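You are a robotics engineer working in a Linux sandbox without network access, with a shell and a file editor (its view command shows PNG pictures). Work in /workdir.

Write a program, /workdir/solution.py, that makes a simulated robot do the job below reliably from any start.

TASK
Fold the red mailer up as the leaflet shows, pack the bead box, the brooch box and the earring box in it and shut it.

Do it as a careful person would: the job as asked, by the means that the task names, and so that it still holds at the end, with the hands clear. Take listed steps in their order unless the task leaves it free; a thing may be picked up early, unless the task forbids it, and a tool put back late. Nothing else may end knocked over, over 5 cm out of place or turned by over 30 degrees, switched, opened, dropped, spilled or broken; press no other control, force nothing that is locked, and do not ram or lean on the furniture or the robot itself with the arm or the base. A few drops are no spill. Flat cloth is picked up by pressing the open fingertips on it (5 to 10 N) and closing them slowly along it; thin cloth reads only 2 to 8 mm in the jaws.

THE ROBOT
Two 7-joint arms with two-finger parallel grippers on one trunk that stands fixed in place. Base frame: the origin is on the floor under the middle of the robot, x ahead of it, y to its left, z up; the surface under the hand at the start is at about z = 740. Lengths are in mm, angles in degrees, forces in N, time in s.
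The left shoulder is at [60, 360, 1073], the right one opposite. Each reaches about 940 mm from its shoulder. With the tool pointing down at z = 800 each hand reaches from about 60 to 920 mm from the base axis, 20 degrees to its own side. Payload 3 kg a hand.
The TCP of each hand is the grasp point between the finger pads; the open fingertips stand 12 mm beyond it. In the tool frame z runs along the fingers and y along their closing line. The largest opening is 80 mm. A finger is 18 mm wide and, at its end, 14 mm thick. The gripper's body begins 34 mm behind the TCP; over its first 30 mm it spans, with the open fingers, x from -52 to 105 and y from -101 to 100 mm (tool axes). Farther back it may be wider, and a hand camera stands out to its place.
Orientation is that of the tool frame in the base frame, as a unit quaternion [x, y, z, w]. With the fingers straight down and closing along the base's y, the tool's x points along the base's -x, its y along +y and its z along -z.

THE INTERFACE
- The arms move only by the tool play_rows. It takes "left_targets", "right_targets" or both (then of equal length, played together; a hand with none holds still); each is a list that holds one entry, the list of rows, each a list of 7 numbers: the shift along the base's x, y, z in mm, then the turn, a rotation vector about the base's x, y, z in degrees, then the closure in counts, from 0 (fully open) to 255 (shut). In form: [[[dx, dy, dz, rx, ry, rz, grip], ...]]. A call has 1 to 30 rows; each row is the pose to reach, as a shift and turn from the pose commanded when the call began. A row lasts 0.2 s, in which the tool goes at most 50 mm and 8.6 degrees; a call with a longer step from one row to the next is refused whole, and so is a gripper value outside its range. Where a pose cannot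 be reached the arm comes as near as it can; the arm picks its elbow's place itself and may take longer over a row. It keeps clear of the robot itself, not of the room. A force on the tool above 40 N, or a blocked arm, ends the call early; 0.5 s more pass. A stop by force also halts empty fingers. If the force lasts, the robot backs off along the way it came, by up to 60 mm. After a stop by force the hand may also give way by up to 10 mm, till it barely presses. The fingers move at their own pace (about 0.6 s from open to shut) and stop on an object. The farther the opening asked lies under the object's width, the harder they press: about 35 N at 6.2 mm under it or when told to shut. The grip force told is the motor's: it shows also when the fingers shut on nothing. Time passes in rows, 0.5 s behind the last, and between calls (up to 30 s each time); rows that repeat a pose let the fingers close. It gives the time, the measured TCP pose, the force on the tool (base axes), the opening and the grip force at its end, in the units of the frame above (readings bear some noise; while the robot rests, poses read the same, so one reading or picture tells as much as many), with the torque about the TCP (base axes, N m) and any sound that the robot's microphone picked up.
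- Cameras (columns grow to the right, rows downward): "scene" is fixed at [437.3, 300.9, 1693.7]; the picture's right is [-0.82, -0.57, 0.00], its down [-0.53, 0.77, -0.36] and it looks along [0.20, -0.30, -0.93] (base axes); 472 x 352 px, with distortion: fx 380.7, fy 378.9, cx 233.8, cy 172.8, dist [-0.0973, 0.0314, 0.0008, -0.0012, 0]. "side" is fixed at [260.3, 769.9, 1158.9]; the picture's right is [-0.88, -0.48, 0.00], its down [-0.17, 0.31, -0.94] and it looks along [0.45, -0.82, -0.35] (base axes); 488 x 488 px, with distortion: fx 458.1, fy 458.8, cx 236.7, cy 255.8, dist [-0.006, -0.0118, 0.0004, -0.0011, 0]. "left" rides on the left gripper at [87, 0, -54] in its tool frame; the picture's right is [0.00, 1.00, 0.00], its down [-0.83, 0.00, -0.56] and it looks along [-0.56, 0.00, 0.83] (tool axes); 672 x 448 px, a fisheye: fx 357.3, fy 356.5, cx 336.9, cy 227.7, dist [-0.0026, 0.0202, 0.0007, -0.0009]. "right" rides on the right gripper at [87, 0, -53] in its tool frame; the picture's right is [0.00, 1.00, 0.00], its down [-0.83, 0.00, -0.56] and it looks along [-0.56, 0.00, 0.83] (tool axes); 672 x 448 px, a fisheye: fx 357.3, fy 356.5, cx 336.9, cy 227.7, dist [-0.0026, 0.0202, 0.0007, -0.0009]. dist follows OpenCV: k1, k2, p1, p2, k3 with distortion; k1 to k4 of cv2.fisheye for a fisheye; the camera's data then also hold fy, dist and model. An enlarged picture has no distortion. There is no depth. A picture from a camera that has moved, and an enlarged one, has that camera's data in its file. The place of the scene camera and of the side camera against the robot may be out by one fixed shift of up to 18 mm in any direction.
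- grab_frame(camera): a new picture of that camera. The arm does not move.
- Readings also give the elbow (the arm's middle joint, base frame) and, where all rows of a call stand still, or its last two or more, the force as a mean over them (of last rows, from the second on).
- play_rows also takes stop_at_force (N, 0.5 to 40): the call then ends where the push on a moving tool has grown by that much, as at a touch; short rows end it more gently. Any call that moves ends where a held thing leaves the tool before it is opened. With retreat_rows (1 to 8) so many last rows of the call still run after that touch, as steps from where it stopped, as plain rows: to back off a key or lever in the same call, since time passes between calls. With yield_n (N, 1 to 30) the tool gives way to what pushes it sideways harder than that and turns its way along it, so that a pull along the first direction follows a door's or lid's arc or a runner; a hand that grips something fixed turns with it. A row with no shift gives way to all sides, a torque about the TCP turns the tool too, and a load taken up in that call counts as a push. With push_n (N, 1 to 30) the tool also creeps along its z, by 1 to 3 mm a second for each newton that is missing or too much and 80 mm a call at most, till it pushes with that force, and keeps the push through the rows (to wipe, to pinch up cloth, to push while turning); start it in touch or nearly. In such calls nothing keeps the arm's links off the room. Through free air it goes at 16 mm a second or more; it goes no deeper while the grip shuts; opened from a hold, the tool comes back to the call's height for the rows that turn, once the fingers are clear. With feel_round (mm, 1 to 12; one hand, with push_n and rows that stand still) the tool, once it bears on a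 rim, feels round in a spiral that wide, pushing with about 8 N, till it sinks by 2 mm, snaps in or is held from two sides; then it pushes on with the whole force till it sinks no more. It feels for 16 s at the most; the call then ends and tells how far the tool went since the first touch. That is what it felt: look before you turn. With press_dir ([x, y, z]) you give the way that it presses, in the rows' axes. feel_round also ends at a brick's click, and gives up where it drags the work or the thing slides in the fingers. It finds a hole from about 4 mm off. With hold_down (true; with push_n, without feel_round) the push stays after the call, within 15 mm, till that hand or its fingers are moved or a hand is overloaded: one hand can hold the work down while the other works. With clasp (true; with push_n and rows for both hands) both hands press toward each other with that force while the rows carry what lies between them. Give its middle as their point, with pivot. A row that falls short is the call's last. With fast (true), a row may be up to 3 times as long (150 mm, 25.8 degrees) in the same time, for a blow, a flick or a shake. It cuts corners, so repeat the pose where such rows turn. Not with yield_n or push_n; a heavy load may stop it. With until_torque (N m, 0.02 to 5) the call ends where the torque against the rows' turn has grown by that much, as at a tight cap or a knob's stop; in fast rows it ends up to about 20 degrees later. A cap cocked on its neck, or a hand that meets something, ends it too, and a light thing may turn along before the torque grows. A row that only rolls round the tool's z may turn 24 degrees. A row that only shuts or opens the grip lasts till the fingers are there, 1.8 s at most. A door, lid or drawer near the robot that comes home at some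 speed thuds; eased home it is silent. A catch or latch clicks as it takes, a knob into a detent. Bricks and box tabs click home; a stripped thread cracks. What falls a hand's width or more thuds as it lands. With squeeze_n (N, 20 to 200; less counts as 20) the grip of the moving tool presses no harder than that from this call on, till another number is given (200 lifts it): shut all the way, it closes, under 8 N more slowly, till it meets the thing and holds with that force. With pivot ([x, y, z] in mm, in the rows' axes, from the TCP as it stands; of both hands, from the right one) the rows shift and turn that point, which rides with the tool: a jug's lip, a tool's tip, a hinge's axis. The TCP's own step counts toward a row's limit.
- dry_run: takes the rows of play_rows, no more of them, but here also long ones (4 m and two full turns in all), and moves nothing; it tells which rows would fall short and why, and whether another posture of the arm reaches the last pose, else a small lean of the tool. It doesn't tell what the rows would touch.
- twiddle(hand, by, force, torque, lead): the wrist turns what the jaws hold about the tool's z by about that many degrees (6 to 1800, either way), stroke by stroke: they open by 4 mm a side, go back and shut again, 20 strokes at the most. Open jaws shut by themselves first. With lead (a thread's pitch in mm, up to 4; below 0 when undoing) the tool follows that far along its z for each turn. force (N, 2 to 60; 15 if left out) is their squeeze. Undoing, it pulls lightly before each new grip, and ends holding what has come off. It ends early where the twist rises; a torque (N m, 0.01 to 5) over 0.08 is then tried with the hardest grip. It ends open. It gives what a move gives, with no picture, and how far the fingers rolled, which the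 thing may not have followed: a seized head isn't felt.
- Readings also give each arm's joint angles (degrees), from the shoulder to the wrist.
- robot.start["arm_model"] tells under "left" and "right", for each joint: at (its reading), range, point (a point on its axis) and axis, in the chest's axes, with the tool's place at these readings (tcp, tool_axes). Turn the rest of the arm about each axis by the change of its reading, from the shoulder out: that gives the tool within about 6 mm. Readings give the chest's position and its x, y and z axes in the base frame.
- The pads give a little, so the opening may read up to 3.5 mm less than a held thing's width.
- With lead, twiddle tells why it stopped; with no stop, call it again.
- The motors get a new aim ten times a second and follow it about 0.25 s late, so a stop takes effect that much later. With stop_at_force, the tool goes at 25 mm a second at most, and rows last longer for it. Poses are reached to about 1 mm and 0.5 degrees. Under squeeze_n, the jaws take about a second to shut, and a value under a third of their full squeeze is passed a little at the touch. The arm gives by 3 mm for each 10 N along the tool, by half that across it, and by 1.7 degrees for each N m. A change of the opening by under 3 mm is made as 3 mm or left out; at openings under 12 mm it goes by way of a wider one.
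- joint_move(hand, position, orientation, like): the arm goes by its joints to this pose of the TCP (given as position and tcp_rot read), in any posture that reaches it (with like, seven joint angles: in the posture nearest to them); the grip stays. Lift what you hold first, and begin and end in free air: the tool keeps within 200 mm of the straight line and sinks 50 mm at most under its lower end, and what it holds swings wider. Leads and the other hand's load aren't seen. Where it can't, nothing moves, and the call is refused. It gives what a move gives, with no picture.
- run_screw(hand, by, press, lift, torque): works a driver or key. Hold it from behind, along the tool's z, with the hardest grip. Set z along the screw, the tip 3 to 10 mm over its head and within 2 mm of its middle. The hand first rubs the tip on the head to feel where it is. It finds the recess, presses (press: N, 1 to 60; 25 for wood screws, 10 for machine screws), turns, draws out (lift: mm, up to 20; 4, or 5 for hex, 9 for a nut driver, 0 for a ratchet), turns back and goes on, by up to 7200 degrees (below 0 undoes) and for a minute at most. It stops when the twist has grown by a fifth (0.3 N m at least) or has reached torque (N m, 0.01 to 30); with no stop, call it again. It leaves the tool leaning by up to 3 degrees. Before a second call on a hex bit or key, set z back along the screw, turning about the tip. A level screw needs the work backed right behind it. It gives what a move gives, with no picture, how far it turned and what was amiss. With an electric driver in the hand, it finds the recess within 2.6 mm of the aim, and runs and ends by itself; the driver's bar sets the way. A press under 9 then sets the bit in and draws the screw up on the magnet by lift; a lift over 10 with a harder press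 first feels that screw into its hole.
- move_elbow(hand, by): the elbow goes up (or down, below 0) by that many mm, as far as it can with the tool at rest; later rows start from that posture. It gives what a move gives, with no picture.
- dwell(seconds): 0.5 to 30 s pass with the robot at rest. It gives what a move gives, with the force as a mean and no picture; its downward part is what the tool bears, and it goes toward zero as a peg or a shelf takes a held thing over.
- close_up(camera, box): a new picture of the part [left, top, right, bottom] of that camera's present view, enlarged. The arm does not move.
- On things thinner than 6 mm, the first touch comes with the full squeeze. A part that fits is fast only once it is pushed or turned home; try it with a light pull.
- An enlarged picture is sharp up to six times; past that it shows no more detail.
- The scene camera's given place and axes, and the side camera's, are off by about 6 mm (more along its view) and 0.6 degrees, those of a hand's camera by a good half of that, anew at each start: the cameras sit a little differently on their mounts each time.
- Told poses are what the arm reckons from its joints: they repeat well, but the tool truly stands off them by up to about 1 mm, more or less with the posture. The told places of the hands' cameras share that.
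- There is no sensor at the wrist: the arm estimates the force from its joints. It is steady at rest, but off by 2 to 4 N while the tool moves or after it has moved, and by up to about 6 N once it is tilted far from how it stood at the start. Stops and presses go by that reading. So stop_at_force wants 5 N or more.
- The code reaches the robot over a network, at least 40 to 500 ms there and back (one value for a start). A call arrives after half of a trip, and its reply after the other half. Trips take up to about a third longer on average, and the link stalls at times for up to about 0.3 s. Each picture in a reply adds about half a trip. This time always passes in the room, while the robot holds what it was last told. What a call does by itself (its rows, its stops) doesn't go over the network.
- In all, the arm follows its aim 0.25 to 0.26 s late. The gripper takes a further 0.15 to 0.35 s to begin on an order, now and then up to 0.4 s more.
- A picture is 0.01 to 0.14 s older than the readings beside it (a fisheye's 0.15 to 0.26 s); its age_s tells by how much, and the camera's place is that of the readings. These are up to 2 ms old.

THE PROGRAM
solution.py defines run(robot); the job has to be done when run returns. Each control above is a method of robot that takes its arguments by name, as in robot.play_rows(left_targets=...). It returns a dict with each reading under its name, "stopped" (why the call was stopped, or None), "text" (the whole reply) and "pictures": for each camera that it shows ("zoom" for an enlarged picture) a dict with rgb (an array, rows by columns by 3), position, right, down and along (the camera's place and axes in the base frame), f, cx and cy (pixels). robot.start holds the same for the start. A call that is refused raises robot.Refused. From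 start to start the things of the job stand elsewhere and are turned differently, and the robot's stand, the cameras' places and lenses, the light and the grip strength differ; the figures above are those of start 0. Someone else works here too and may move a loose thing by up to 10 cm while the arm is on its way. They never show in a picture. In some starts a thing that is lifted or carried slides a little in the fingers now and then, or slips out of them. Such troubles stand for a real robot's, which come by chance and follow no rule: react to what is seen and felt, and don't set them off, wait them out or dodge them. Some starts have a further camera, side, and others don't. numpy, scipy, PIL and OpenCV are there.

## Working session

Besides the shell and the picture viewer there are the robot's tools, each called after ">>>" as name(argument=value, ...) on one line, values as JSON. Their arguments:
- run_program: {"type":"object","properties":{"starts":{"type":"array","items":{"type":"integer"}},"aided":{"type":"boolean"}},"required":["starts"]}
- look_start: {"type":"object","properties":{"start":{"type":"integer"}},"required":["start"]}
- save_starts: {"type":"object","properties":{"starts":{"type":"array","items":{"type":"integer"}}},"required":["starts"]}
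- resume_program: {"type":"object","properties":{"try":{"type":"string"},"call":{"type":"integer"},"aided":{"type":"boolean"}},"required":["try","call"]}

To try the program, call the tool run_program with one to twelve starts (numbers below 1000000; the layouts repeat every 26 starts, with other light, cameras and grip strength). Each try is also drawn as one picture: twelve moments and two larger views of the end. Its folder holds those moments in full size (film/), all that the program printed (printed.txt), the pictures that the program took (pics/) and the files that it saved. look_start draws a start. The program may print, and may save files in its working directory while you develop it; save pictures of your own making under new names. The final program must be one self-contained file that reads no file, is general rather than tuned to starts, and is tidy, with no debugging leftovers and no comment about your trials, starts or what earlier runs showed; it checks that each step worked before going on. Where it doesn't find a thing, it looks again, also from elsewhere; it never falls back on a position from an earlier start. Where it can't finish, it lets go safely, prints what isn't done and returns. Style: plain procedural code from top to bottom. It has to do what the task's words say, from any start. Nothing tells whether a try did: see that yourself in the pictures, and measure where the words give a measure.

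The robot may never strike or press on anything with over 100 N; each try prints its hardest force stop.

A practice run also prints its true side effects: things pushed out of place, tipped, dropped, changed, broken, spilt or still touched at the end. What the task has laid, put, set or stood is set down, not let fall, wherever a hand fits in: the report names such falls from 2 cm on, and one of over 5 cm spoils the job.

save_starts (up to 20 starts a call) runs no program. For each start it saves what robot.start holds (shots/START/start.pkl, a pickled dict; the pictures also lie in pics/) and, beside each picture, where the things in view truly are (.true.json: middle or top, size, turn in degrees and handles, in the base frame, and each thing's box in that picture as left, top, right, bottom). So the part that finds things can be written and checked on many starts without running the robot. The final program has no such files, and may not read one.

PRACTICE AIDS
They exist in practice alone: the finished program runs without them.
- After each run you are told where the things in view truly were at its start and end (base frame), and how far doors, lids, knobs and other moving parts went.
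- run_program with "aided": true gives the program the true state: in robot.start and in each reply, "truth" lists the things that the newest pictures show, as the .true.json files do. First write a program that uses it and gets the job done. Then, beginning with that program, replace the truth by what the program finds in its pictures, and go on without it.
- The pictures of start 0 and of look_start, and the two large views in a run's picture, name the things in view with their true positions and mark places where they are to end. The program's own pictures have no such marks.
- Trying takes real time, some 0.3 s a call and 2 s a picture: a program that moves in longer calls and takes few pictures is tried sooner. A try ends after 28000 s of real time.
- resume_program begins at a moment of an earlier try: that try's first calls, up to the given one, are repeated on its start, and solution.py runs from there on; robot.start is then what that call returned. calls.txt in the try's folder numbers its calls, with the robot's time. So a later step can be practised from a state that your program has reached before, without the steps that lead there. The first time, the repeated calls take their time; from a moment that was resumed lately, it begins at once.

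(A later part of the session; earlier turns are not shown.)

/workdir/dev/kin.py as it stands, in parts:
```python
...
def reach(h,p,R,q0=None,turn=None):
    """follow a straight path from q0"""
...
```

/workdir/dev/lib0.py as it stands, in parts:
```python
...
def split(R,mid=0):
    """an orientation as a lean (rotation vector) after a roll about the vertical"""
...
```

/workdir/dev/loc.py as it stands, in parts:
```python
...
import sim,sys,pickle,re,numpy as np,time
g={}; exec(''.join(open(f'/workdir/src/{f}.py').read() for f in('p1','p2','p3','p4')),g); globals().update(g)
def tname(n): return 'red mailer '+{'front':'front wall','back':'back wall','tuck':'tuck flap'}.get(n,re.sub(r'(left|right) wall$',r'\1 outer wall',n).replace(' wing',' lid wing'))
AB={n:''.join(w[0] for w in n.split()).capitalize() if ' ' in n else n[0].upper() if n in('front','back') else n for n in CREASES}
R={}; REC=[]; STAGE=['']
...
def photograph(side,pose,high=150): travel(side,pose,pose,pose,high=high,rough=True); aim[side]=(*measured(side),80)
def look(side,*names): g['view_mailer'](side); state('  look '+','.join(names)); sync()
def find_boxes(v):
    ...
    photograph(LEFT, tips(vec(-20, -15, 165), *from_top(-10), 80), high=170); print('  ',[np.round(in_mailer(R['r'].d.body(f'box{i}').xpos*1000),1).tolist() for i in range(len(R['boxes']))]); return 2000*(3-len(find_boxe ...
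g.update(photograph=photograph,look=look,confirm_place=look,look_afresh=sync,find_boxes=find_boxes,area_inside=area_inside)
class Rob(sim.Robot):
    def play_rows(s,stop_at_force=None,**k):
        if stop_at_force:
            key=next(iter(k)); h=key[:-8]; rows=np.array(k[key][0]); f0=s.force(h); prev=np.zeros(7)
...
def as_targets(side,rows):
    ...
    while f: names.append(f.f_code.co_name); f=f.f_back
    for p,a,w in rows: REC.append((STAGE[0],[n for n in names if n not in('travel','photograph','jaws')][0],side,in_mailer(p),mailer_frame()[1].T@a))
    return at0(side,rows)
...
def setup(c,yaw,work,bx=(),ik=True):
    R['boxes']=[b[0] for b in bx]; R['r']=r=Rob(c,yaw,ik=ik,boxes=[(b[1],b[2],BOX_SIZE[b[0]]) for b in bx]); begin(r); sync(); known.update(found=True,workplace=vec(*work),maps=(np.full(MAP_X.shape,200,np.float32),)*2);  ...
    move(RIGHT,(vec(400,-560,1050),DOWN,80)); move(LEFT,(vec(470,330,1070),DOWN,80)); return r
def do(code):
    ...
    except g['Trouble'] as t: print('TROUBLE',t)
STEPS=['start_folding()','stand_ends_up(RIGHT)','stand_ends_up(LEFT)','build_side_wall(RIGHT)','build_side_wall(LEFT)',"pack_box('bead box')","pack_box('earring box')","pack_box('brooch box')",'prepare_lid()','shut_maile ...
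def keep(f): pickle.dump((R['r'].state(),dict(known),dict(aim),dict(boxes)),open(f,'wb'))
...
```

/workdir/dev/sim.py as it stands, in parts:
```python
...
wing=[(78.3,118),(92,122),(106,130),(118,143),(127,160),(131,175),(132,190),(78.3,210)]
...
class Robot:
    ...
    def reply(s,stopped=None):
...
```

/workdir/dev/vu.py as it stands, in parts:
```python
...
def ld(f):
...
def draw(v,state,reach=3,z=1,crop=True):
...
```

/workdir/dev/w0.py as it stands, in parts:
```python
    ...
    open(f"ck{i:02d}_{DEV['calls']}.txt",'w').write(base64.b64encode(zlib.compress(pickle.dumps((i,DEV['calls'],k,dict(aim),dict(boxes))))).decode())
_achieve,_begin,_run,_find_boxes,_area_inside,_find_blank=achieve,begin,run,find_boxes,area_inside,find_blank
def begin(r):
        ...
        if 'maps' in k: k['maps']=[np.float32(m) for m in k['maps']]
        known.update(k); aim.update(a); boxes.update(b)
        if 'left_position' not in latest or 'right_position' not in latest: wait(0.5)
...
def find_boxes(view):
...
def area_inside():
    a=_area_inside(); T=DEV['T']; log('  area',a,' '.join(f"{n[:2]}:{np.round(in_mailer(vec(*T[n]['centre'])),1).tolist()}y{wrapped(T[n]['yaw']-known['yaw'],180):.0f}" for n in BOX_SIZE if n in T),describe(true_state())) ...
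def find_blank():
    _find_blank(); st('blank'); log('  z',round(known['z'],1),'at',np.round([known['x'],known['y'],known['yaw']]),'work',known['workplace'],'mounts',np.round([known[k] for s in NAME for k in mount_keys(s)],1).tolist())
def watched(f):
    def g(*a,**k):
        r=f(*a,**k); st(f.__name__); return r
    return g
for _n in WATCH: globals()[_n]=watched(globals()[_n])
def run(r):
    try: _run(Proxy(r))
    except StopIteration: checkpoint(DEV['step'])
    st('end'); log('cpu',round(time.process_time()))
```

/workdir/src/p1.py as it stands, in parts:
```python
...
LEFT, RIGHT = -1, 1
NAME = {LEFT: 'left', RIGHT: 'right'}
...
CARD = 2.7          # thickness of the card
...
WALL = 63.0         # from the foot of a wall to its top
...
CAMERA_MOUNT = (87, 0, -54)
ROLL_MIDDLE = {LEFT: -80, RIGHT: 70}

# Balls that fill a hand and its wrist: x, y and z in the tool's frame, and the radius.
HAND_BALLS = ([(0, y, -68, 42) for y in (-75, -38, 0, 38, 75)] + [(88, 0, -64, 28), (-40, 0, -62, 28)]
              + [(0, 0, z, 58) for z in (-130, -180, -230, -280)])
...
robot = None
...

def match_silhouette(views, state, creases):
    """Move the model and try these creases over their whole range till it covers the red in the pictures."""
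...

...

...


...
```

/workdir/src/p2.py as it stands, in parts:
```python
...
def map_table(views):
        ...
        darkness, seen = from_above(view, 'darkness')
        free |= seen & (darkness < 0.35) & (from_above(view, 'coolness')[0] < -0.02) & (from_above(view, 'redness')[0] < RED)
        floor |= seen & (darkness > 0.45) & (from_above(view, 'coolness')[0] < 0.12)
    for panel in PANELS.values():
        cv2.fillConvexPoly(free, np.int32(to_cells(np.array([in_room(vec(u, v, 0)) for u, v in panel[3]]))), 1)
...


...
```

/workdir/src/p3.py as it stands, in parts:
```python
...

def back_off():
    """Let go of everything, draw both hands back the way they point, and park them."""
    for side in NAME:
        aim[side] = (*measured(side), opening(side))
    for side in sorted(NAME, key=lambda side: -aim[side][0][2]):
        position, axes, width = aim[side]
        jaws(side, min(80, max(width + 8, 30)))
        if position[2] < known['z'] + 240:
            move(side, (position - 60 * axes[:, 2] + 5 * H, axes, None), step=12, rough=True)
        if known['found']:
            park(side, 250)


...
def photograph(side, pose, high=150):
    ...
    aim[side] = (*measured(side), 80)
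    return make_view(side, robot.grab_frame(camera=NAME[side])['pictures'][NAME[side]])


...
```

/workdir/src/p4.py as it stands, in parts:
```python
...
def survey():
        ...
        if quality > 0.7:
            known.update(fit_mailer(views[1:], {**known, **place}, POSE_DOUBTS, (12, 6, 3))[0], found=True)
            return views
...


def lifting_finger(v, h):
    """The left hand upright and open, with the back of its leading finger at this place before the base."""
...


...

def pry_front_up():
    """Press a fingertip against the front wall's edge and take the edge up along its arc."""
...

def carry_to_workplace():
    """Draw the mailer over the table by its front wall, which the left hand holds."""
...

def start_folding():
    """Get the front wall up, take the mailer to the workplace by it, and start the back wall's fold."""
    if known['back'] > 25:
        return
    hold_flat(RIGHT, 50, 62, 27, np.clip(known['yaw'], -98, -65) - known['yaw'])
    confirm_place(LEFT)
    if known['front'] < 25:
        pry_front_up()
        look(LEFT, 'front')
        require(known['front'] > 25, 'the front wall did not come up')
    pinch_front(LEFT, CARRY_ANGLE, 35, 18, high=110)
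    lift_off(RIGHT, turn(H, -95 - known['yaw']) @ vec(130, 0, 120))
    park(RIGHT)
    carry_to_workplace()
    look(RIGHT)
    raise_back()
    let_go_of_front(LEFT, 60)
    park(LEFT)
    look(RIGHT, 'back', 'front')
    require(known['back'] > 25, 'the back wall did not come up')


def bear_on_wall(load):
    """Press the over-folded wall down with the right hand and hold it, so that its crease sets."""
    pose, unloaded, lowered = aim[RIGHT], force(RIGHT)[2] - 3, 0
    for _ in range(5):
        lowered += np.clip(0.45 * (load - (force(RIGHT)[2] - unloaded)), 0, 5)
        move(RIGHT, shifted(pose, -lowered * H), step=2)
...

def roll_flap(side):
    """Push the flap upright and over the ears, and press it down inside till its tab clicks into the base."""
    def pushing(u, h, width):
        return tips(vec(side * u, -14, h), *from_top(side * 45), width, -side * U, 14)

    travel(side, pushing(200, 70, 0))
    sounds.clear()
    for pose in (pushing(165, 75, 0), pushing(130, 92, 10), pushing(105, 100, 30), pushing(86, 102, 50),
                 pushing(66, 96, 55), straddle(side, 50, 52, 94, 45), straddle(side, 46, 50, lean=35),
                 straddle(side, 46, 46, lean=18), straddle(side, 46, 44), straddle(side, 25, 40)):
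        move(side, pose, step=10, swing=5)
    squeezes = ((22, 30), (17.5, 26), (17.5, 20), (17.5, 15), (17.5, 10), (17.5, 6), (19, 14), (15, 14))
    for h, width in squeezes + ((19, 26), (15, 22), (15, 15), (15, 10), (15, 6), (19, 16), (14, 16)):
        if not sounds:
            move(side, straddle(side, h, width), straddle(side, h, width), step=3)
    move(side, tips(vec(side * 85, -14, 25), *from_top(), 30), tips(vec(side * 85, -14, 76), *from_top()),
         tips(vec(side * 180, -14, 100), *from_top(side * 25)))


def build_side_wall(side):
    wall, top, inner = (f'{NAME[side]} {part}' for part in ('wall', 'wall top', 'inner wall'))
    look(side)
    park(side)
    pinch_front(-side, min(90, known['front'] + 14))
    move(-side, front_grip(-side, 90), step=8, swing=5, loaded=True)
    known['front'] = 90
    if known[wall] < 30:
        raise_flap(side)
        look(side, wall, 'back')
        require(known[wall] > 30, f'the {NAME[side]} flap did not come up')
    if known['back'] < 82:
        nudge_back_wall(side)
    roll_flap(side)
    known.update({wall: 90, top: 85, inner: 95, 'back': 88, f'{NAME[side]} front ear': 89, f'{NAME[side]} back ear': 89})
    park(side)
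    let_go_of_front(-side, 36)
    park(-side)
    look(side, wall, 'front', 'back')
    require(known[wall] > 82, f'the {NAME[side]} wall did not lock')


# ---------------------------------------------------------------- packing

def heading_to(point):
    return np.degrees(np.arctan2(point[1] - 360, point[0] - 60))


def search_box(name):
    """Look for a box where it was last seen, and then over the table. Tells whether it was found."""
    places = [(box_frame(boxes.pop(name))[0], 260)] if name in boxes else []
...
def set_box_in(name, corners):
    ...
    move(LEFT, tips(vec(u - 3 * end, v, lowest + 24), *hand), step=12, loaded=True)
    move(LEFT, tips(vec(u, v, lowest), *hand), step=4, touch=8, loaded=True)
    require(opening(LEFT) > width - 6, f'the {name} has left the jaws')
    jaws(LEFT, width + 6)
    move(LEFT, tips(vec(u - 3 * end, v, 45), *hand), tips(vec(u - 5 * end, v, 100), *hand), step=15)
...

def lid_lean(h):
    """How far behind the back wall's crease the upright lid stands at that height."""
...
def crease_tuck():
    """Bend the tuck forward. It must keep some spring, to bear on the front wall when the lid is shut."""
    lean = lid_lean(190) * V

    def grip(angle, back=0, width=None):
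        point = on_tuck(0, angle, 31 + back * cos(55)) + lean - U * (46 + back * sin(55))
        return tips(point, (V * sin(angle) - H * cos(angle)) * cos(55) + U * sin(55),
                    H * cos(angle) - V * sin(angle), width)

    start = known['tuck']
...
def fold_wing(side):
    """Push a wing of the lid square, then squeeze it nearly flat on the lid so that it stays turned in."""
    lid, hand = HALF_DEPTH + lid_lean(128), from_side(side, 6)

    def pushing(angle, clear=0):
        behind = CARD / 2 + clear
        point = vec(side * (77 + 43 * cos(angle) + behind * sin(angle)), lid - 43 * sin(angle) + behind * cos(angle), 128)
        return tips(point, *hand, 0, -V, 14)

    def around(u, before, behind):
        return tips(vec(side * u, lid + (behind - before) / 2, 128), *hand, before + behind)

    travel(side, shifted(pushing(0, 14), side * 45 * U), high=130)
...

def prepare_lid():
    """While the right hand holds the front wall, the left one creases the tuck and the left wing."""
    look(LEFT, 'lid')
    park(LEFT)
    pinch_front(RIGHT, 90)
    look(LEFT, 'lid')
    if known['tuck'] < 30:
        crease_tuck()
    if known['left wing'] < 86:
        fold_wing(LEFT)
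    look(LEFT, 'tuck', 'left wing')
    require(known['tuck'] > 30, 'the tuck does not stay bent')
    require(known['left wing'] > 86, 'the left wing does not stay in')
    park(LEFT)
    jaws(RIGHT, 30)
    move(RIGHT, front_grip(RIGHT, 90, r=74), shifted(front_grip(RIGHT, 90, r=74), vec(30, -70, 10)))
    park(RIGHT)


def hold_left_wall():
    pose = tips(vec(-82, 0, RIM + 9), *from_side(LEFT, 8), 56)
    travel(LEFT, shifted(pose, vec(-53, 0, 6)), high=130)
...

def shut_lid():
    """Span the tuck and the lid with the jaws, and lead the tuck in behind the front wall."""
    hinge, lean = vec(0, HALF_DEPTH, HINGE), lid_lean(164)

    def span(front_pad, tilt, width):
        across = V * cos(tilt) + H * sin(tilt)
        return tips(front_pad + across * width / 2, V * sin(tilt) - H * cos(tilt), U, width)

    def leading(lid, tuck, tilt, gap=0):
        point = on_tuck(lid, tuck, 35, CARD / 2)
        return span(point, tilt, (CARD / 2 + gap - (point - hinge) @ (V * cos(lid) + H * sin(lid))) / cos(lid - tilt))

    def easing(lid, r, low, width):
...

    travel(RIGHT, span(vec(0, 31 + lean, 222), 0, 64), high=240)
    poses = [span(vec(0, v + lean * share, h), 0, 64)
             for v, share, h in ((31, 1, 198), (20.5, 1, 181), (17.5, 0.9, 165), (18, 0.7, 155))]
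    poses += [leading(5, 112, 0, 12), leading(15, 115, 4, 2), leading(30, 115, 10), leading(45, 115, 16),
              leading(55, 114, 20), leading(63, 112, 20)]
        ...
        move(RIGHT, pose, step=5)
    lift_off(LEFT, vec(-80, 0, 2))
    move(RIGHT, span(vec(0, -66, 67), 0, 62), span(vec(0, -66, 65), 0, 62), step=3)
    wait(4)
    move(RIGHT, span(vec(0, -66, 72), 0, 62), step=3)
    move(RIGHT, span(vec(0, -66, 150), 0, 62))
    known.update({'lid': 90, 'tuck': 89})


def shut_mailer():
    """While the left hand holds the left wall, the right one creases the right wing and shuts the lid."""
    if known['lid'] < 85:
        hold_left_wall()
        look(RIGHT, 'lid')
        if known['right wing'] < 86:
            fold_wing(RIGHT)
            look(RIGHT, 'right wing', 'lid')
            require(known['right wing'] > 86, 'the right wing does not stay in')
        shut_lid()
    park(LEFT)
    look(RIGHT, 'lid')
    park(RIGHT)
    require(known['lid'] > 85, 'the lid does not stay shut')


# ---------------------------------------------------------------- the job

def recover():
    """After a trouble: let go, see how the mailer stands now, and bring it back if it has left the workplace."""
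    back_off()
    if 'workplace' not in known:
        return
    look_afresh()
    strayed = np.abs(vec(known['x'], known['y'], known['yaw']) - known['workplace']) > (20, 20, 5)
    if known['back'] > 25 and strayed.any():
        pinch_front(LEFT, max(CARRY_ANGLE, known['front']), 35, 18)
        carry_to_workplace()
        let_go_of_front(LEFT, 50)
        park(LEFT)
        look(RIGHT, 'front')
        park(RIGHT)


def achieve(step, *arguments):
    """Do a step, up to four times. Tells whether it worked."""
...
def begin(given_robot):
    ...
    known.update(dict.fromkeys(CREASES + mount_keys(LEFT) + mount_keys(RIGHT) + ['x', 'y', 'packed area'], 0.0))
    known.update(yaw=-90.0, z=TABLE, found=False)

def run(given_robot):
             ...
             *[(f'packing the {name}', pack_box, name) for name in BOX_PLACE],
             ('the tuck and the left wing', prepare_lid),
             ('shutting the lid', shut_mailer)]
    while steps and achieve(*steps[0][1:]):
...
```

```bash
cd /workdir/dev; cat > vu2.py <<'EOF'
from vu import *
v=ld('/workdir/runs/029_start9/v0181_look.pkl'); print(known['x'],known['y'],known['yaw'])
def cam(pose,side):
    p,R,_=pose; al=R@vec(-0.56,0,0.83); al=unit(al); ri=R[:,1]; w=dict(v,position=p+R@CAMERA_MOUNT,axes=np.column_stack([ri,np.cross(al,ri),al]),side=side); return w
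flat={n:0. for n in CREASES}
S={'flat':flat,'B38':dict(flat,back=38,front=50),'up':dict(flat,back=75,front=74,**{'right wall':46}),'shut':dict(flat,back=90,front=90,lid=90,tuck=89,**{f'{s} {n}':90 for s in('left','right') for n in('wall','wall top','inner wall','wing','front ear','back ear')})}
for name,tg,dist,tilt in (('flat',(0,30,10),330,44),('flat',(25,15,10),340,40),('B38',(0,30,100),330,55),('B38',(30,25,55),360,50),('up',(0,30,100),330,55),('up',(30,15,65),350,52),('up',(30,15,65),360,50),('shut',(30,15,65),350,52)):
    st={**known,**S[name]}; P=panel_poses(st); pts=np.vstack([P[n][0]+r@P[n][1].T for n,r in RINGS.items()])
    pose=eye_pose(RIGHT,in_room(vec(*tg)),42,dist,tilt); px=project(cam(pose,RIGHT),st,pts); fing=((px[:,1]>309)&(abs(px[:,0]-337)>94)).mean()
    print(name,tg,dist,tilt,px.min(0).round(),px.max(0).round(),'fingers',fing.round(2),'tcp',in_mailer(pose[0]).round(),pose[0].round())
for c in (101,112,130,140,181,261,364,384):
    v=ld(f'/workdir/runs/029_start9/v{c:04d}_look.pkl'); st,sh=read_mailer([v],dict(v['known']),v['creases']); t=v['true']
    def at(s,r): o,a=panel_poses(s)['lid']; return in_mailer(o+a@vec(0,r,0))
    print(c,[(at(st,r)-at(t,r))[:2].round(1) for r in(115,178,214)],round(st['lid'],1),t['lid'])
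v=ld('/workdir/runs/029_start9/v0101_look.pkl'); st,sh=read_mailer([v],dict(v['known']),v['creases']); im=draw(v,st,z=2,crop=False); m=cv2.resize(v['clear'],None,fx=2,fy=2); im[m==0]//=2; cv2.imwrite('/workdir/v/a.png',im)
EOF
python vu2.py
```

```text
571.4591872205846 -185.62310501289306 -92.0
flat (0, 30, 10) 330 44 [120. -67.] [520. 268.] fingers 0.0 tcp [ 90. -63. 226.] [ 506. -273.  966.]
flat (25, 15, 10) 340 40 [148. -27.] [513. 285.] fingers 0.0 tcp [108. -71. 243.] [ 496. -291.  982.]
B38 (0, 30, 100) 330 55 [147. -95.] [493. 263.] fingers 0.0 tcp [117. -91. 288.] [ 477. -299. 1028.]
B38 (30, 25, 55) 360 50 [176. -32.] [498. 303.] fingers 0.0 tcp [ 151. -100.  276.] [ 466. -333. 1016.]
up (0, 30, 100) 330 55 [148. -39.] [491. 308.] fingers 0.0 tcp [117. -91. 288.] [ 477. -299. 1028.]
up (30, 15, 65) 350 52 [175.  22.] [490. 341.] fingers 0.01 tcp [ 151. -110.  274.] [ 456. -332. 1013.]
up (30, 15, 65) 360 50 [181.  26.] [488. 340.] fingers 0.01 tcp [ 151. -110.  286.] [ 456. -332. 1026.]
shut (30, 15, 65) 350 52 [266.  48.] [459. 218.] fingers 0.0 tcp [ 151. -110.  274.] [ 456. -332. 1013.]
101 [array([-0.3,  2. ]), array([-0.3,  0.2]), array([-0.4, -0.8])] 4.2 1.4
112 [array([0., 2.]), array([0.1, 1. ]), array([0.1, 0.5])] 3.0 1.4
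130 [array([-0.2,  1.3]), array([-0.2,  1.2]), array([-0.2,  1.1])] 1.4 0.7
140 [array([-0. ,  1.5]), array([-0.1,  1.4]), array([-0.1,  1.3])] 1.0 0.7
181 [array([-1.6,  2.5]), array([-1.6,  2.2]), array([-1.6,  2. ])] 0.9 0.3
261 [array([-0.2,  1.7]), array([-0.3,  2. ]), array([-0.3,  2.3])] -0.0 0.6
364 [array([-0.3,  1.8]), array([-0.4,  1.3]), array([-0.4,  1. ])] 1.4 0.8
384 [array([0.8, 1. ]), array([0.7, 1.6]), array([0.6, 2. ])] -0.0 1.1
```

View /workdir/v/a.png

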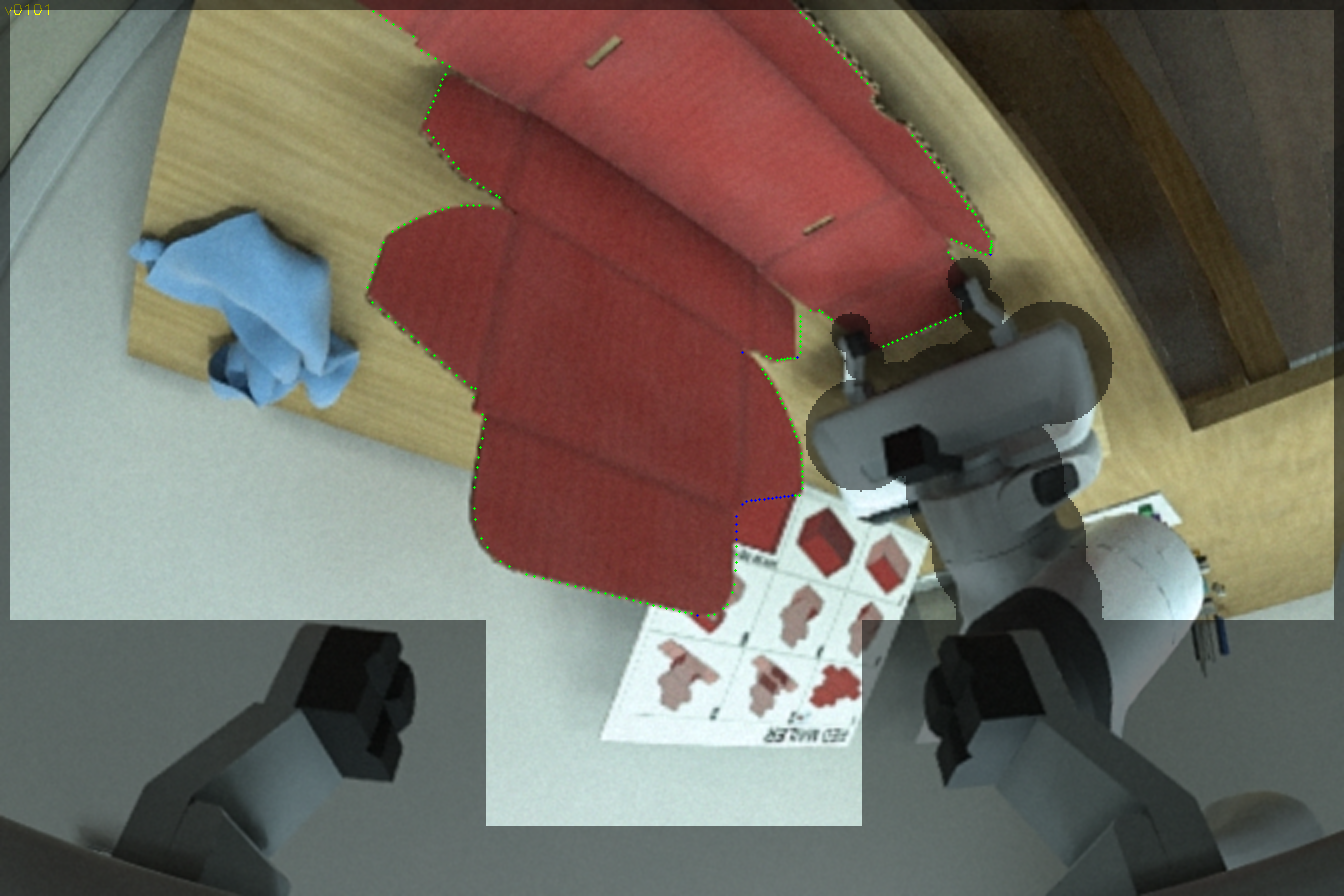

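```bash
cd /workdir; cat > dev/ed.py <<'EOF'
def edit(f,*pairs):
    f=f'/workdir/src/{f}.py'; s=open(f).read()
    for a,b in zip(pairs[::2],pairs[1::2]):
        assert s.count(a)==1,(s.count(a),a[:80]); s=s.replace(a,b)
    open(f,'w').write(s)
def func(f,name,new):
    import re
    f=f'/workdir/src/{f}.py'; s=open(f).read(); m=re.search(rf'^def {name}\(.*?(?=^\n\n\S|\Z)',s,re.S|re.M); assert m,name
    s=s[:m.start()]+new.strip('\n')+'\n'+s[m.end():] if new.strip() else s[:m.start()]+s[m.end()+2:]
    open(f,'w').write(s)
EOF
cd dev; python - <<'EOF'
from ed import *
func('p1','match_silhouette','''
def best_cover(views, state, changes):
    """Of the state and its changes, the one whose silhouette covers the red best; creases change unwillingly."""
    def merit(trial):
        return red_covered(views, trial) - 0.015 * sum(abs(trial[name] - known[name]) for name in CREASES)

    return max([state] + [{**state, **change} for change in changes], key=merit)


def match_silhouette(views, state, creases):
    """Move the model, and try these creases over their whole range, till it covers the red in the pictures."""
    for step in (16, 8, 4):
        for name in creases:
            angles = np.arange(0, 110, 8) if step > 4 else state[name] + vec(-6, -3, 3, 6)
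            state = best_cover(views, state, [{name: angle} for angle in angles])
        sizes = {'x': step, 'y': step, 'yaw': step / 3, 'back': step / 4 * (state['back'] > 20)}
        for _ in range(12):
            before = state
            state = best_cover(views, state, [{key: state[key] + way * sizes[key]} for key in sizes for way in (-1, 1)])
            if state is before:
                break
    return state
''')
func('p1','read_mailer','''
def read_mailer(views, creases):
    """The mailer's place and angles by the pictures, and the share of its outline that agrees with them."""
    shifts = range(-120, 121, 40)
    moved = best_cover(views, known, [{'x': known['x'] + x, 'y': known['y'] + y} for x in shifts for y in shifts])
    state = match_silhouette(views, known, creases)
    if moved is not known:
        state = best_cover(views, state, [match_silhouette(views, moved, creases)])
    doubts = {**POSE_DOUBTS, 'lid': 1, **{name: 3 for name in CREASES if state[name] > 20 or name in creases}}
    return fit_mailer(views, state, doubts, (8, 4, 3))
''')
edit('p1','''ROLL_MIDDLE = {LEFT: -80, RIGHT: 70}
''','''ROLL_MIDDLE = {LEFT: -80, RIGHT: 70}
STAND_BY = {LEFT: (470, 330, 1070), RIGHT: (400, -560, 1050)}
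CALIBRATION_VIEWS = {LEFT: ((-20, 35), (-70, 35)), RIGHT: ((-40, 20), (15, 35), (80, 25))}  # heading and tilt
''')
edit('p2','''        free |= seen & (darkness < 0.35) & (from_above(view, 'coolness')[0] < -0.02) & (from_above(view, 'redness')[0] < RED)
        floor |= seen & (darkness > 0.45) & (from_above(view, 'coolness')[0] < 0.12)
''','''        coolness, redness = (from_above(view, key)[0] for key in ('coolness', 'redness'))
        free |= seen & (darkness < 0.35) & (coolness < -0.02) & (redness < RED)
        floor |= seen & (darkness > 0.45) & (coolness < 0.12)
''')
func('p3','move','''
def move(side, *poses, step=44, swing=8.4, touch=None, loaded=False, rough=False):
    """Take a hand through the poses. With touch it stops at that force; the result tells whether it did.

    A loaded hand must keep what it holds. A rough move may fall short of a pose that is out of reach."""
    rows, hitches = rows_through(side, poses, step, swing), 0
    while rows:
        batch, rows = rows[:30], rows[30:]
        latest.update(robot.play_rows(**as_targets(side, batch), **({'stop_at_force': touch} if touch else {})))
        aim[side] = batch[-1]
        sounds.extend(re.findall(r'click', latest['text']))
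        if not latest['stopped'] and 'out of reach' not in latest['text']:
            continue
        number = re.search(r'row (\\d+)', latest['text'])
        last = min(int(number[1]), len(batch)) - 1 if number else 0
        aim[side] = (*measured(side), batch[last][2])
        hitches += 1
        if not latest['stopped']:
            near = np.linalg.norm(aim[side][0] - batch[last][0]) < 15
            require(rough or near and hitches < 5, 'a pose is out of reach')
            rest = (batch[last + 1:] + rows)[2 * rough * hitches:] or (batch[last + 1:] + rows)[-1:]
            rows = rows_through(side, rest, step, swing) if hitches < 5 else []
        elif 'left the tool' in latest['text']:
            require(not loaded and hitches < 5, 'the hand lost what it held')
            rows = rows_through(side, batch[last:] + rows, step, swing)
        else:
            require(touch, f'the {NAME[side]} hand met something')
            return True
    return False
''')
edit('p3',"""['pictures'][NAME[side]])
""","""['pictures'][NAME[side]], aim[-side])
""")
func('p3','view_mailer','''
def view_mailer(side):
    """Photograph the mailer from that side's front corner; the higher it stands, the flatter the view."""
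    risen = np.clip(known['back'] / 75, 0, 1)
    target = in_room(vec(side * 30, 15 * risen, 10 + 55 * risen))
    return photograph(side, eye_pose(side, target, side * 42, 355, int(40 + 12 * risen)), high=200 + 60 * risen)


def look(side, *creases):
    """See with one hand where the mailer stands, and at what angles these creases are."""
    before = mailer_frame()[0]
    state, share = read_mailer([view_mailer(side)], creases)
    require(share > 0.6, 'the mailer does not look as it should')
    known.update(state)
    require(np.linalg.norm(mailer_frame()[0] - before) < 20, 'the mailer has moved')


def look_afresh():
    """See with both hands where the mailer stands, taking none of its angles for granted."""
    creases = [name for name in CREASES if 'wall top' not in name and 'inner wall' not in name]
    for _ in range(2):
        views, before = [], mailer_frame()[0]
        for side in NAME:
            views.append(view_mailer(side))
            move(side, (vec(*STAND_BY[side]), DOWN, None), rough=True)
        state, share = read_mailer(views, creases)
        require(share > 0.5, 'the mailer is not in sight')
        known.update(state)
        if np.linalg.norm(mailer_frame()[0] - before) < 40:
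            break
''')
func('p3','back_off','''
def back_off():
    """Let go of everything, draw both hands back the way they point, and take them up out of the way."""
    for side in NAME:
        aim[side] = (*measured(side), opening(side))
    for side in sorted(NAME, key=lambda side: -aim[side][0][2]):
        position, axes, width = aim[side]
        jaws(side, min(80, max(width + 8, 30)))
        if position[2] < known['z'] + 240:
            move(side, (position - 60 * axes[:, 2] + 5 * H, axes, None), step=12, rough=True)
        travel(side, (vec(*STAND_BY[side]), DOWN, None), high=260, rough=True)
''')

func('p4','lifting_finger','''
def prying_side():
    """The hand that the blank's front edge is turned to."""
    return RIGHT if -55 < known['yaw'] < 90 else LEFT


def lifting_finger(v, h):
    """That hand upright and open, with the back of its leading finger at this place before the base."""
    return tips(vec(prying_side() * 35, v, h), -H, prying_side() * U, 80, V, 14)
''')
edit('p4',", POSE_DOUBTS, (12, 6, 3))[0], found=True)",", POSE_DOUBTS, (12, 6, 3))[0])",
"    known.update(yaw=-90.0, z=TABLE, found=False)","    known.update(yaw=-90.0, z=TABLE)")
func('p4','find_blank','''
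def find_blank():
    """Find the blank, the table's height, the errors of both cameras and the way to the workplace."""
    overviews, views = survey(), []
    boxes.update(find_boxes(overviews[0]))
    first = prying_side()
    move(-first, (vec(*STAND_BY[-first]), DOWN, 80), rough=True)
    travel(first, lifting_finger(-55, 20))
    require(move(first, lifting_finger(-55, -25), step=2, touch=7), 'the table is not where it should be')
    height = measured(first)[0][2] - 12 - CARD
    lift_off(first, 100 * H)
    for side in (first, -first):
        views += [photograph(side, eye_pose(side, in_room(15 * V), heading, 325, tilt), 250)
                  for heading, tilt in CALIBRATION_VIEWS[side]]
        if side == first:
            move(side, (vec(*STAND_BY[side]), DOWN, 80), rough=True)
    mounts = {key: doubt for side in NAME for key, doubt in zip(mount_keys(side), (3, 3, 5, 0.4, 0.4, 0.4))}
    state = fit_mailer(overviews + views, {**known, 'z': height}, {**POSE_DOUBTS, **mounts}, (16, 8, 4))[0]
    shares = [mailer_edges(view, state, 4)[4].mean() for view in overviews + views]
    require(min(shares) > 0.6, 'the pictures of the blank do not agree')
    known.update(state)
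    known['maps'] = map_table(overviews + views)
    known['workplace'] = choose_workplace()
''')
func('p4','pry_front_up','''
def pry_front_up(side):
    """Press a fingertip against the front wall's edge and take the edge up along its arc."""
    travel(side, lifting_finger(-124, 6))
    move(side, lifting_finger(-124, 0.3), lifting_finger(-119, 0.3), step=2)
    unloaded = force(side)[1]
    for edge in range(-117, -105):
        move(side, lifting_finger(edge, 0.3))
        if unloaded - force(side)[1] > 6:
            break
    arc = (2, 4, 7, 10, 15, 20, 27, 34, 41, 48, 55, 62, 68)
    move(side, *[lifting_finger(edge + WALL * (1 - cos(a)) + a / 60, 0.3 + 62 * sin(a)) for a in arc], step=7)
    wait(4)
    move(side, lifting_finger(-100, 52), lifting_finger(-125, 55), lifting_finger(-125, 100), step=20)
    known['front'] = 38
''')
func('p4','carry_to_workplace','''
def carry_to_workplace(side):
    """Draw the mailer over the table by its front wall, which this hand holds."""
    origin, axes = mailer_frame()
    position, tool = axes.T @ (aim[side][0] - origin), axes.T @ aim[side][1]
    route = [(vec(x, y, known['z']) + turn(H, yaw) @ position, turn(H, yaw) @ tool, None)
             for x, y, yaw in choose_route()]
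    lifted = [shifted(pose, 12 * H) for pose in [aim[side]] + route]
    move(side, *lifted, route[-1], step=15, swing=4, loaded=True)
    known.update(zip(('x', 'y', 'yaw'), known['workplace']))
''')
func('p4','start_folding','''
def start_folding():
    """Get the front wall up, take the mailer to the workplace by it, and start the back wall's fold."""
    if known['back'] > 25:
        return
    side = prying_side()
    heading = np.clip(known['yaw'], -98, -65 if side == LEFT else -92) - known['yaw']
    hold_flat(-side, -side * 50, 62, 27, heading)
    look(side)
    if known['front'] < 25:
        pry_front_up(side)
    pinch_front(side, CARRY_ANGLE, 35, 18, high=110)
    lift_off(-side, turn(H, -95 - known['yaw']) @ vec(-side * 130, 0, 120))
    move(-side, (vec(*STAND_BY[-side]), DOWN, None), rough=True)
    carry_to_workplace(side)
    if side == RIGHT:
        let_go_of_front(RIGHT, 60)
        look(RIGHT, 'front')
        park(RIGHT)
        pinch_front(LEFT, CARRY_ANGLE, 35, 18)
    look(RIGHT)
    raise_back()
    let_go_of_front(LEFT, 60)
    park(LEFT)
    look(RIGHT, 'back', 'front')
    require(known['back'] > 25, 'the back wall did not come up')
''')
func('p4','roll_flap','''
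def roll_flap(side):
    """Push the flap upright and roll it over the ears, till it hangs down inside between the jaws."""
    def pushing(u, h, width):
        return tips(vec(side * u, -14, h), *from_top(side * 45), width, -side * U, 14)

    top, inner = f'{NAME[side]} wall top', f'{NAME[side]} inner wall'
    if known[top] < 20:
        poses = [pushing(200, 70, 0), pushing(165, 75, 0), pushing(130, 92, 10), pushing(105, 100, 30),
                 pushing(86, 102, 50), pushing(66, 96, 55)]
    else:
        poses = [straddle(side, h, 60, u, 45) for u, h in ((170, 36), (134, 40), (115, 46))]
    travel(side, poses[0])
    for pose in poses[1:] + [straddle(side, 50, 52, 94, 45), straddle(side, 46, 50, lean=35),
                             straddle(side, 46, 46, lean=18), straddle(side, 46, 44), straddle(side, 27, 40)]:
        move(side, pose, step=10, swing=5)
    known.update({top: 47, inner: 54})


def seat_tab(side):
    """Squeeze the inner wall's tab along the floor to its slot, and only then press it in with the palm.

    Tells whether it clicked home."""
    sounds.clear()
    for deep in (17, 15, 13.5):
        for h, width in ((27, 26), (27, 15), (27, 6), (deep + 2, 6), (deep, 6), (deep, 13), (deep, 6), (deep, 17)):
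            move(side, *[straddle(side, h, width)] * 2, step=3)
            if sounds:
                return True
    return False
''')
func('p4','build_side_wall','''
def build_side_wall(side):
    """While the other hand holds the front wall upright, roll this side's flap into a double wall."""
    wall, top, inner = (f'{NAME[side]} {part}' for part in ('wall', 'wall top', 'inner wall'))
    if known[wall] > 82 and known[inner] > 82:
        return
    look(side)
    park(side)
    pinch_front(-side, min(90, known['front'] + 14))
    move(-side, front_grip(-side, 90), step=8, swing=5, loaded=True)
    known['front'] = 90
    if known[wall] < 30:
        raise_flap(side)
        look(side, wall)
        require(known[wall] > 30, f'the {NAME[side]} flap did not come up')
    if known['back'] < 82:
        nudge_back_wall(side)
    roll_flap(side)
    clicked = seat_tab(side)
    move(side, tips(vec(side * 85, -14, 25), *from_top(), 30), tips(vec(side * 85, -14, 76), *from_top()),
         tips(vec(side * 180, -14, 100), *from_top(side * 25)))
    if clicked:
        known.update({wall: 90, top: 85, inner: 95, 'back': 88})
        known.update({f'{NAME[side]} front ear': 89, f'{NAME[side]} back ear': 89})
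    park(side)
    let_go_of_front(-side, 36)
    park(-side)
    look(side, wall)
    require(clicked and known[wall] > 82, f'the {NAME[side]} wall did not lock')
''')
edit('p4','''    move(LEFT, tips(vec(u, v, lowest), *hand), step=4, touch=8, loaded=True)
    require(opening(LEFT) > width - 6, f'the {name} has left the jaws')
''','''    goal = tips(vec(u, v, lowest), *hand)
    move(LEFT, goal, step=4, touch=8, loaded=True)
    require(opening(LEFT) > width - 6, f'the {name} has left the jaws')
    require(measured(LEFT)[0][2] < goal[0][2] + 10, f'something is in the way of the {name}')
''')
func('p4','pack_box','''
def put_box_back(grip):
    """Set a box that is still in the jaws down where it was taken from."""
    if 30 < opening(LEFT) < 50 and latest['left_grasp_force'] > 5:
        travel(LEFT, shifted(grip, 20 * H), high=170, step=25)
        move(LEFT, shifted(grip, -3 * H), step=3, touch=7)


def pack_box(name):
    if search_box(name):
        corners = pick_up_box(name)
        grip = aim[LEFT]
        try:
            set_box_in(name, corners)
        except Trouble:
            put_box_back(grip)
            raise
        del boxes[name]
    area = area_inside()
    require(area - known['packed area'] > 0.5 * np.prod(BOX_SIZE[name]), f'the {name} is not seen in the mailer')
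    known['packed area'] = area
''')
func('p4','lid_lean','''
def with_lid(pose, share=1):
    """A pose that is meant for an upright lid, moved with the lid as it really stands."""
    pose = pivoted(pose, vec(0, HALF_DEPTH, HINGE), U, share * (known['back'] + known['lid'] - 90))
    return shifted(pose, share * WALL * cos(known['back']) * V)
''')
edit('p4','''    lean = lid_lean(190) * V

''','',
'''        point = on_tuck(0, angle, 31 + back * cos(55)) + lean - U * (46 + back * sin(55))
        return tips(point, (V * sin(angle) - H * cos(angle)) * cos(55) + U * sin(55),
                    H * cos(angle) - V * sin(angle), width)
''','''        point = on_tuck(0, angle, 31 + back * cos(55)) - U * (46 + back * sin(55))
        return with_lid(tips(point, (V * sin(angle) - H * cos(angle)) * cos(55) + U * sin(55),
                             H * cos(angle) - V * sin(angle), width))
''',
'''    lid, hand = HALF_DEPTH + lid_lean(128), from_side(side, 6)
''','''    hand = from_side(side, 6)
''',
'''        point = vec(side * (77 + 43 * cos(angle) + behind * sin(angle)), lid - 43 * sin(angle) + behind * cos(angle), 128)
        return tips(point, *hand, 0, -V, 14)
''','''        point = vec(side * (77 + 43 * cos(angle) + behind * sin(angle)),
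                    HALF_DEPTH - 43 * sin(angle) + behind * cos(angle), 128)
        return with_lid(tips(point, *hand, 0, -V, 14))
''',
'''        return tips(vec(side * u, lid + (behind - before) / 2, 128), *hand, before + behind)
''','''        return with_lid(tips(vec(side * u, HALF_DEPTH + (behind - before) / 2, 128), *hand, before + behind))
''',
'''    hinge, lean = vec(0, HALF_DEPTH, HINGE), lid_lean(164)

    def span(front_pad, tilt, width):
        across = V * cos(tilt) + H * sin(tilt)
        return tips(front_pad + across * width / 2, V * sin(tilt) - H * cos(tilt), U, width)
''','''    hinge, slant = vec(0, HALF_DEPTH, HINGE), known['back'] + known['lid'] - 90
''',
'''        return span(point, tilt, (CARD / 2 + gap - (point - hinge) @ (V * cos(lid) + H * sin(lid))) / cos(lid - tilt))
''','''        width = (CARD / 2 + gap - (point - hinge) @ (V * cos(lid) + H * sin(lid))) / cos(lid - tilt)
        return pivoted(span(point, tilt, width), hinge, U, max(0, slant + 2 - lid))
''',
'''    travel(RIGHT, span(vec(0, 31 + lean, 222), 0, 64), high=240)
    poses = [span(vec(0, v + lean * share, h), 0, 64)
             for v, share, h in ((31, 1, 198), (20.5, 1, 181), (17.5, 0.9, 165), (18, 0.7, 155))]
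''','''    travel(RIGHT, with_lid(span(vec(0, 31, 222), 0, 64)), high=240)
    poses = [with_lid(span(vec(0, v, h), 0, 64), 1 if slant > 0 else share)
             for v, h, share in ((31, 198, 1), (20.5, 181, 1), (17.5, 165, 0.9), (18, 155, 0.7))]
''',
'''    lift_off(LEFT, vec(-80, 0, 2))
    move(RIGHT, span(vec(0, -66, 67), 0, 62), span(vec(0, -66, 65), 0, 62), step=3)
''','''    lift_off(LEFT, vec(-80, 0, 2))


def press_lid_home():
    move(RIGHT, span(vec(0, -66, 67), 0, 62), span(vec(0, -66, 65), 0, 62), step=3)
''',
'''def shut_lid():
''','''def span(front_pad, tilt, width):
    """The right hand from above with its jaws along v, tilted toward the front, and its front pad at that point."""
    across = V * cos(tilt) + H * sin(tilt)
    return tips(front_pad + across * width / 2, V * sin(tilt) - H * cos(tilt), U, width)


def lead_tuck_in():
''')
func('p4','prepare_lid','''
def prepare_lid():
    """While the right hand holds the front wall, the left one creases the tuck and the left wing."""
    if known['tuck'] > 30 and known['left wing'] > 86:
        return
    look(LEFT)
    park(LEFT)
    pinch_front(RIGHT, 90)
    look(LEFT)
    if known['tuck'] < 30:
        crease_tuck()
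    if known['left wing'] < 86:
        fold_wing(LEFT)
    look(LEFT, 'tuck', 'left wing')
    require(known['tuck'] > 30, 'the tuck does not stay bent')
    require(known['left wing'] > 86, 'the left wing does not stay in')
    park(LEFT)
    jaws(RIGHT, 30)
    move(RIGHT, front_grip(RIGHT, 90, r=74), shifted(front_grip(RIGHT, 90, r=74), vec(30, -70, 10)))
    park(RIGHT)
''')
func('p4','shut_mailer','''
def shut_mailer():
    """While the left hand holds the left wall, the right one creases the right wing and shuts the lid."""
    if known['lid'] < 20:
        prepare_lid()
    if known['lid'] < 70:
        hold_left_wall()
        look(RIGHT, 'lid')
        if known['right wing'] < 86:
            fold_wing(RIGHT)
            look(RIGHT, 'right wing')
            require(known['right wing'] > 86, 'the right wing does not stay in')
        lead_tuck_in()
    else:
        travel(RIGHT, span(vec(0, -66, 105), 0, 62))
    press_lid_home()
    park(LEFT)
    look(RIGHT, 'lid')
    park(RIGHT)
    require(known['lid'] > 86, 'the lid does not stay shut')
''')
func('p4','recover','''
def recover():
    """After a trouble: let go, see how the mailer stands now, and bring it back if it has left the workplace."""
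    back_off()
    if 'workplace' not in known:
        return
    look_afresh()
    strayed = np.abs(vec(known['x'], known['y'], known['yaw']) - known['workplace']) > (22, 25, 6)
    if strayed.any() and known['back'] > 25 and known['right wing'] < 30:
        side = RIGHT if known['left wing'] > 30 else prying_side()
        pinch_front(side, max(CARRY_ANGLE, known['front']), *((60, 24) if known['back'] > 60 else (35, 18)))
        carry_to_workplace(side)
        let_go_of_front(side, 40)
        park(side)
        look(-side, 'front')
        park(-side)
''')
edit('p4',"""             ('the tuck and the left wing', prepare_lid),
""","")
EOF
python - <<'EOF'
s=open('/workdir/dev/loc.py').read()
s=s.replace("""AB={n:''.join(w[0] for w in n.split()).capitalize() if ' ' in n else n[0].upper() if n in('front','back') else n for n in CREASES}""","""exec('AB={'+open('/workdir/dev/w0.py').read().split('AB={')[1].split('DEV={')[0])""")
s=s.replace("confirm_place=look,","")
s=s.replace("""    for p,a,w in rows: REC.append((STAGE[0],[n for n in names if n not in('travel','photograph','jaws')][0],side,in_mailer(p),mailer_frame()[1].T@a))""","""    for p,a,w in rows: REC.append((STAGE[0],[n for n in names if n not in('travel','photograph','jaws')][0],side,in_mailer(p),mailer_frame()[1].T@a,in_mailer(aim[-side][0]),mailer_frame()[1].T@aim[-side][1]))""")
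s=s.replace("known.update(found=True,","known.update(")
s=s.replace("""    def play_rows(s,stop_at_force=None,**k):
""","""    def reply(s,*a):
        r=sim.Robot.reply(s,*a); r.setdefault('left_grasp_force',30); return r
    def play_rows(s,stop_at_force=None,**k):
""")
open('/workdir/dev/loc.py','w').write(s)
EOF
(time python loc.py 0 10) > loc.out 2>&1 &
cat > mir.py <<'EOF'
from loc import *
r=setup((616,-138),-35,(560,-160,-92),[]); do('start_folding()')
EOF
python mir.py; wait; cat loc.out
```

```text
start_folding()
  look  t14 M[0, 0, 1] y-35 
  look front t54 M[1, 25, 1] y-92 F=37
TROUBLE the front wall is not in the jaws
start_folding()
  look  t14 M[0, 0, 1] y-87 
  look  t48 M[-2, 2, 1] y-94 F=69
  look back,front t91 M[2, 11, 1] y-96 F=48 B=42
stand_ends_up(RIGHT)
  look  t99 M[0, 0, 1] y-96 F=48 B=42
  look back t133 M[0, -8, 1] y-98 F=48 B=83
  look front t156 M[0, 6, 1] y-96 F=83 B=83
  look right front ear,right back ear,front,back t201 M[-1, 1, 1] y-96 F=83 B=84 Rfe=77 Rbe=75
stand_ends_up(LEFT)
  look  t219 M[0, 0, 1] y-96 F=83 B=84 Rfe=77 Rbe=75
  look left front ear,left back ear,front,back t263 M[1, 1, 1] y-96 F=83 B=84 Lfe=77 Lbe=75 Rfe=77 Rbe=75
build_side_wall(RIGHT)
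  look  t274 M[0, 0, 1] y-96 F=83 B=84 Lfe=77 Lbe=75 Rfe=77 Rbe=75
  look right wall t308 M[1, 0, 3] y-96 F=90 B=83 Lfe=77 Lbe=75 Rfe=85 Rbe=79 Ro=47
   ! roll_flap build_side_wall hands near 13 ('blk', 'body')
   ! roll_flap build_side_wall hands near 13 ('blk', 'body')
   ! seat_tab build_side_wall hands near 12 ('blk', 'body')
   ! seat_tab build_side_wall hands near 19 ('blk', 'body')
   ! seat_tab build_side_wall click right hands near 23 ('blk', 'body')
   ! build_side_wall <module> hands near 24 ('blk', 'body')
  look right wall t338 M[-1, 0, 1] y-96 F=85 B=84 Lfe=77 Lbe=75 Rfe=89 Rbe=89 Ro=90 Rt=90 Ri=90
build_side_wall(LEFT)
  look  t341 M[0, 0, 1] y-96 F=85 B=84 Lfe=77 Lbe=75 Rfe=89 Rbe=89 Ro=90 Rt=90 Ri=90
  look left wall t374 M[-3, 0, 9] y-96 F=90 B=84 Lfe=85 Lbe=80 Lo=46 Rfe=89 Rbe=89 Ro=90 Rt=90 Ri=90
   ! roll_flap build_side_wall hands near 12 ('body', 'blk')
   ! roll_flap build_side_wall hands near 12 ('body', 'blk')
   ! seat_tab build_side_wall hands near 10 ('body', 'blk')
   ! seat_tab build_side_wall click left hands near 17 ('body', 'blk')
   ! build_side_wall <module> hands near 23 ('body', 'blk')
  look left wall t402 M[5, 1, 1] y-95 F=88 B=85 Lfe=89 Lbe=89 Lo=90 Lt=90 Li=90 Rfe=89 Rbe=89 Ro=90 Rt=90 Ri=90
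pack_box('bead box')
   [[-46.1, -4.9, 10.7], [-386.2, -98.3, 8.0], [-469.7, -98.5, 8.0]]
pack_box('earring box')
   [[-45.4, -3.0, 10.7], [-382.9, -102.5, 8.0], [43.8, -5.0, 10.7]]
pack_box('brooch box')
   [[-46.3, -2.3, 10.7], [-2.2, -5.0, 10.7], [42.9, -2.6, 10.7]]
prepare_lid()
  look  t502 M[-1, 10, 1] y-89 F=86 B=84 Lfe=89 Lbe=89 Lo=90 Lt=90 Li=90 Rfe=89 Rbe=89 Ro=90 Rt=90 Ri=90
  look  t514 M[0, 0, 1] y-89 F=90 B=84 Lfe=89 Lbe=89 Lo=90 Lt=90 Li=90 Rfe=89 Rbe=89 Ro=89 Rt=90 Ri=90
   ! fold_wing prepare_lid hit {'lid/right body': 1.7, 'right lid wing/right body': 0.3}
   ! fold_wing prepare_lid hit {'right lid wing/right body': 1.5, 'lid/right body': 1.0}
  look tuck,left wing t565 M[1, 0, 1] y-89 F=90 B=85 tuck=42 Lfe=89 Lbe=89 Lo=90 Lt=90 Li=90 Lw=89 Rfe=89 Rbe=89 Ro=90 Rt=90 Ri=90
shut_mailer()
  look lid t585 M[0, 1, 1] y-89 F=87 B=85 tuck=42 Lfe=89 Lbe=89 Lo=90 Lt=91 Li=90 Lw=89 Rfe=89 Rbe=89 Ro=90 Rt=90 Ri=90
  look right wing t618 M[0, 0, 1] y-88 F=86 B=84 tuck=42 Lfe=89 Lbe=89 Lo=89 Lt=91 Li=89 Lw=89 Rfe=89 Rbe=89 Ro=90 Rt=90 Ri=90 Rw=90
  look lid t654 M[-3, 2, 1] y-88 F=88 B=91 lid=50 tuck=54 Lfe=89 Lbe=89 Lo=90 Lt=90 Li=90 Lw=89 Rfe=89 Rbe=89 Ro=90 Rt=90 Ri=90 Rw=90
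TROUBLE the lid does not stay shut

real	3m48.950s
user	3m48.384s
sys	0m0.240s
```

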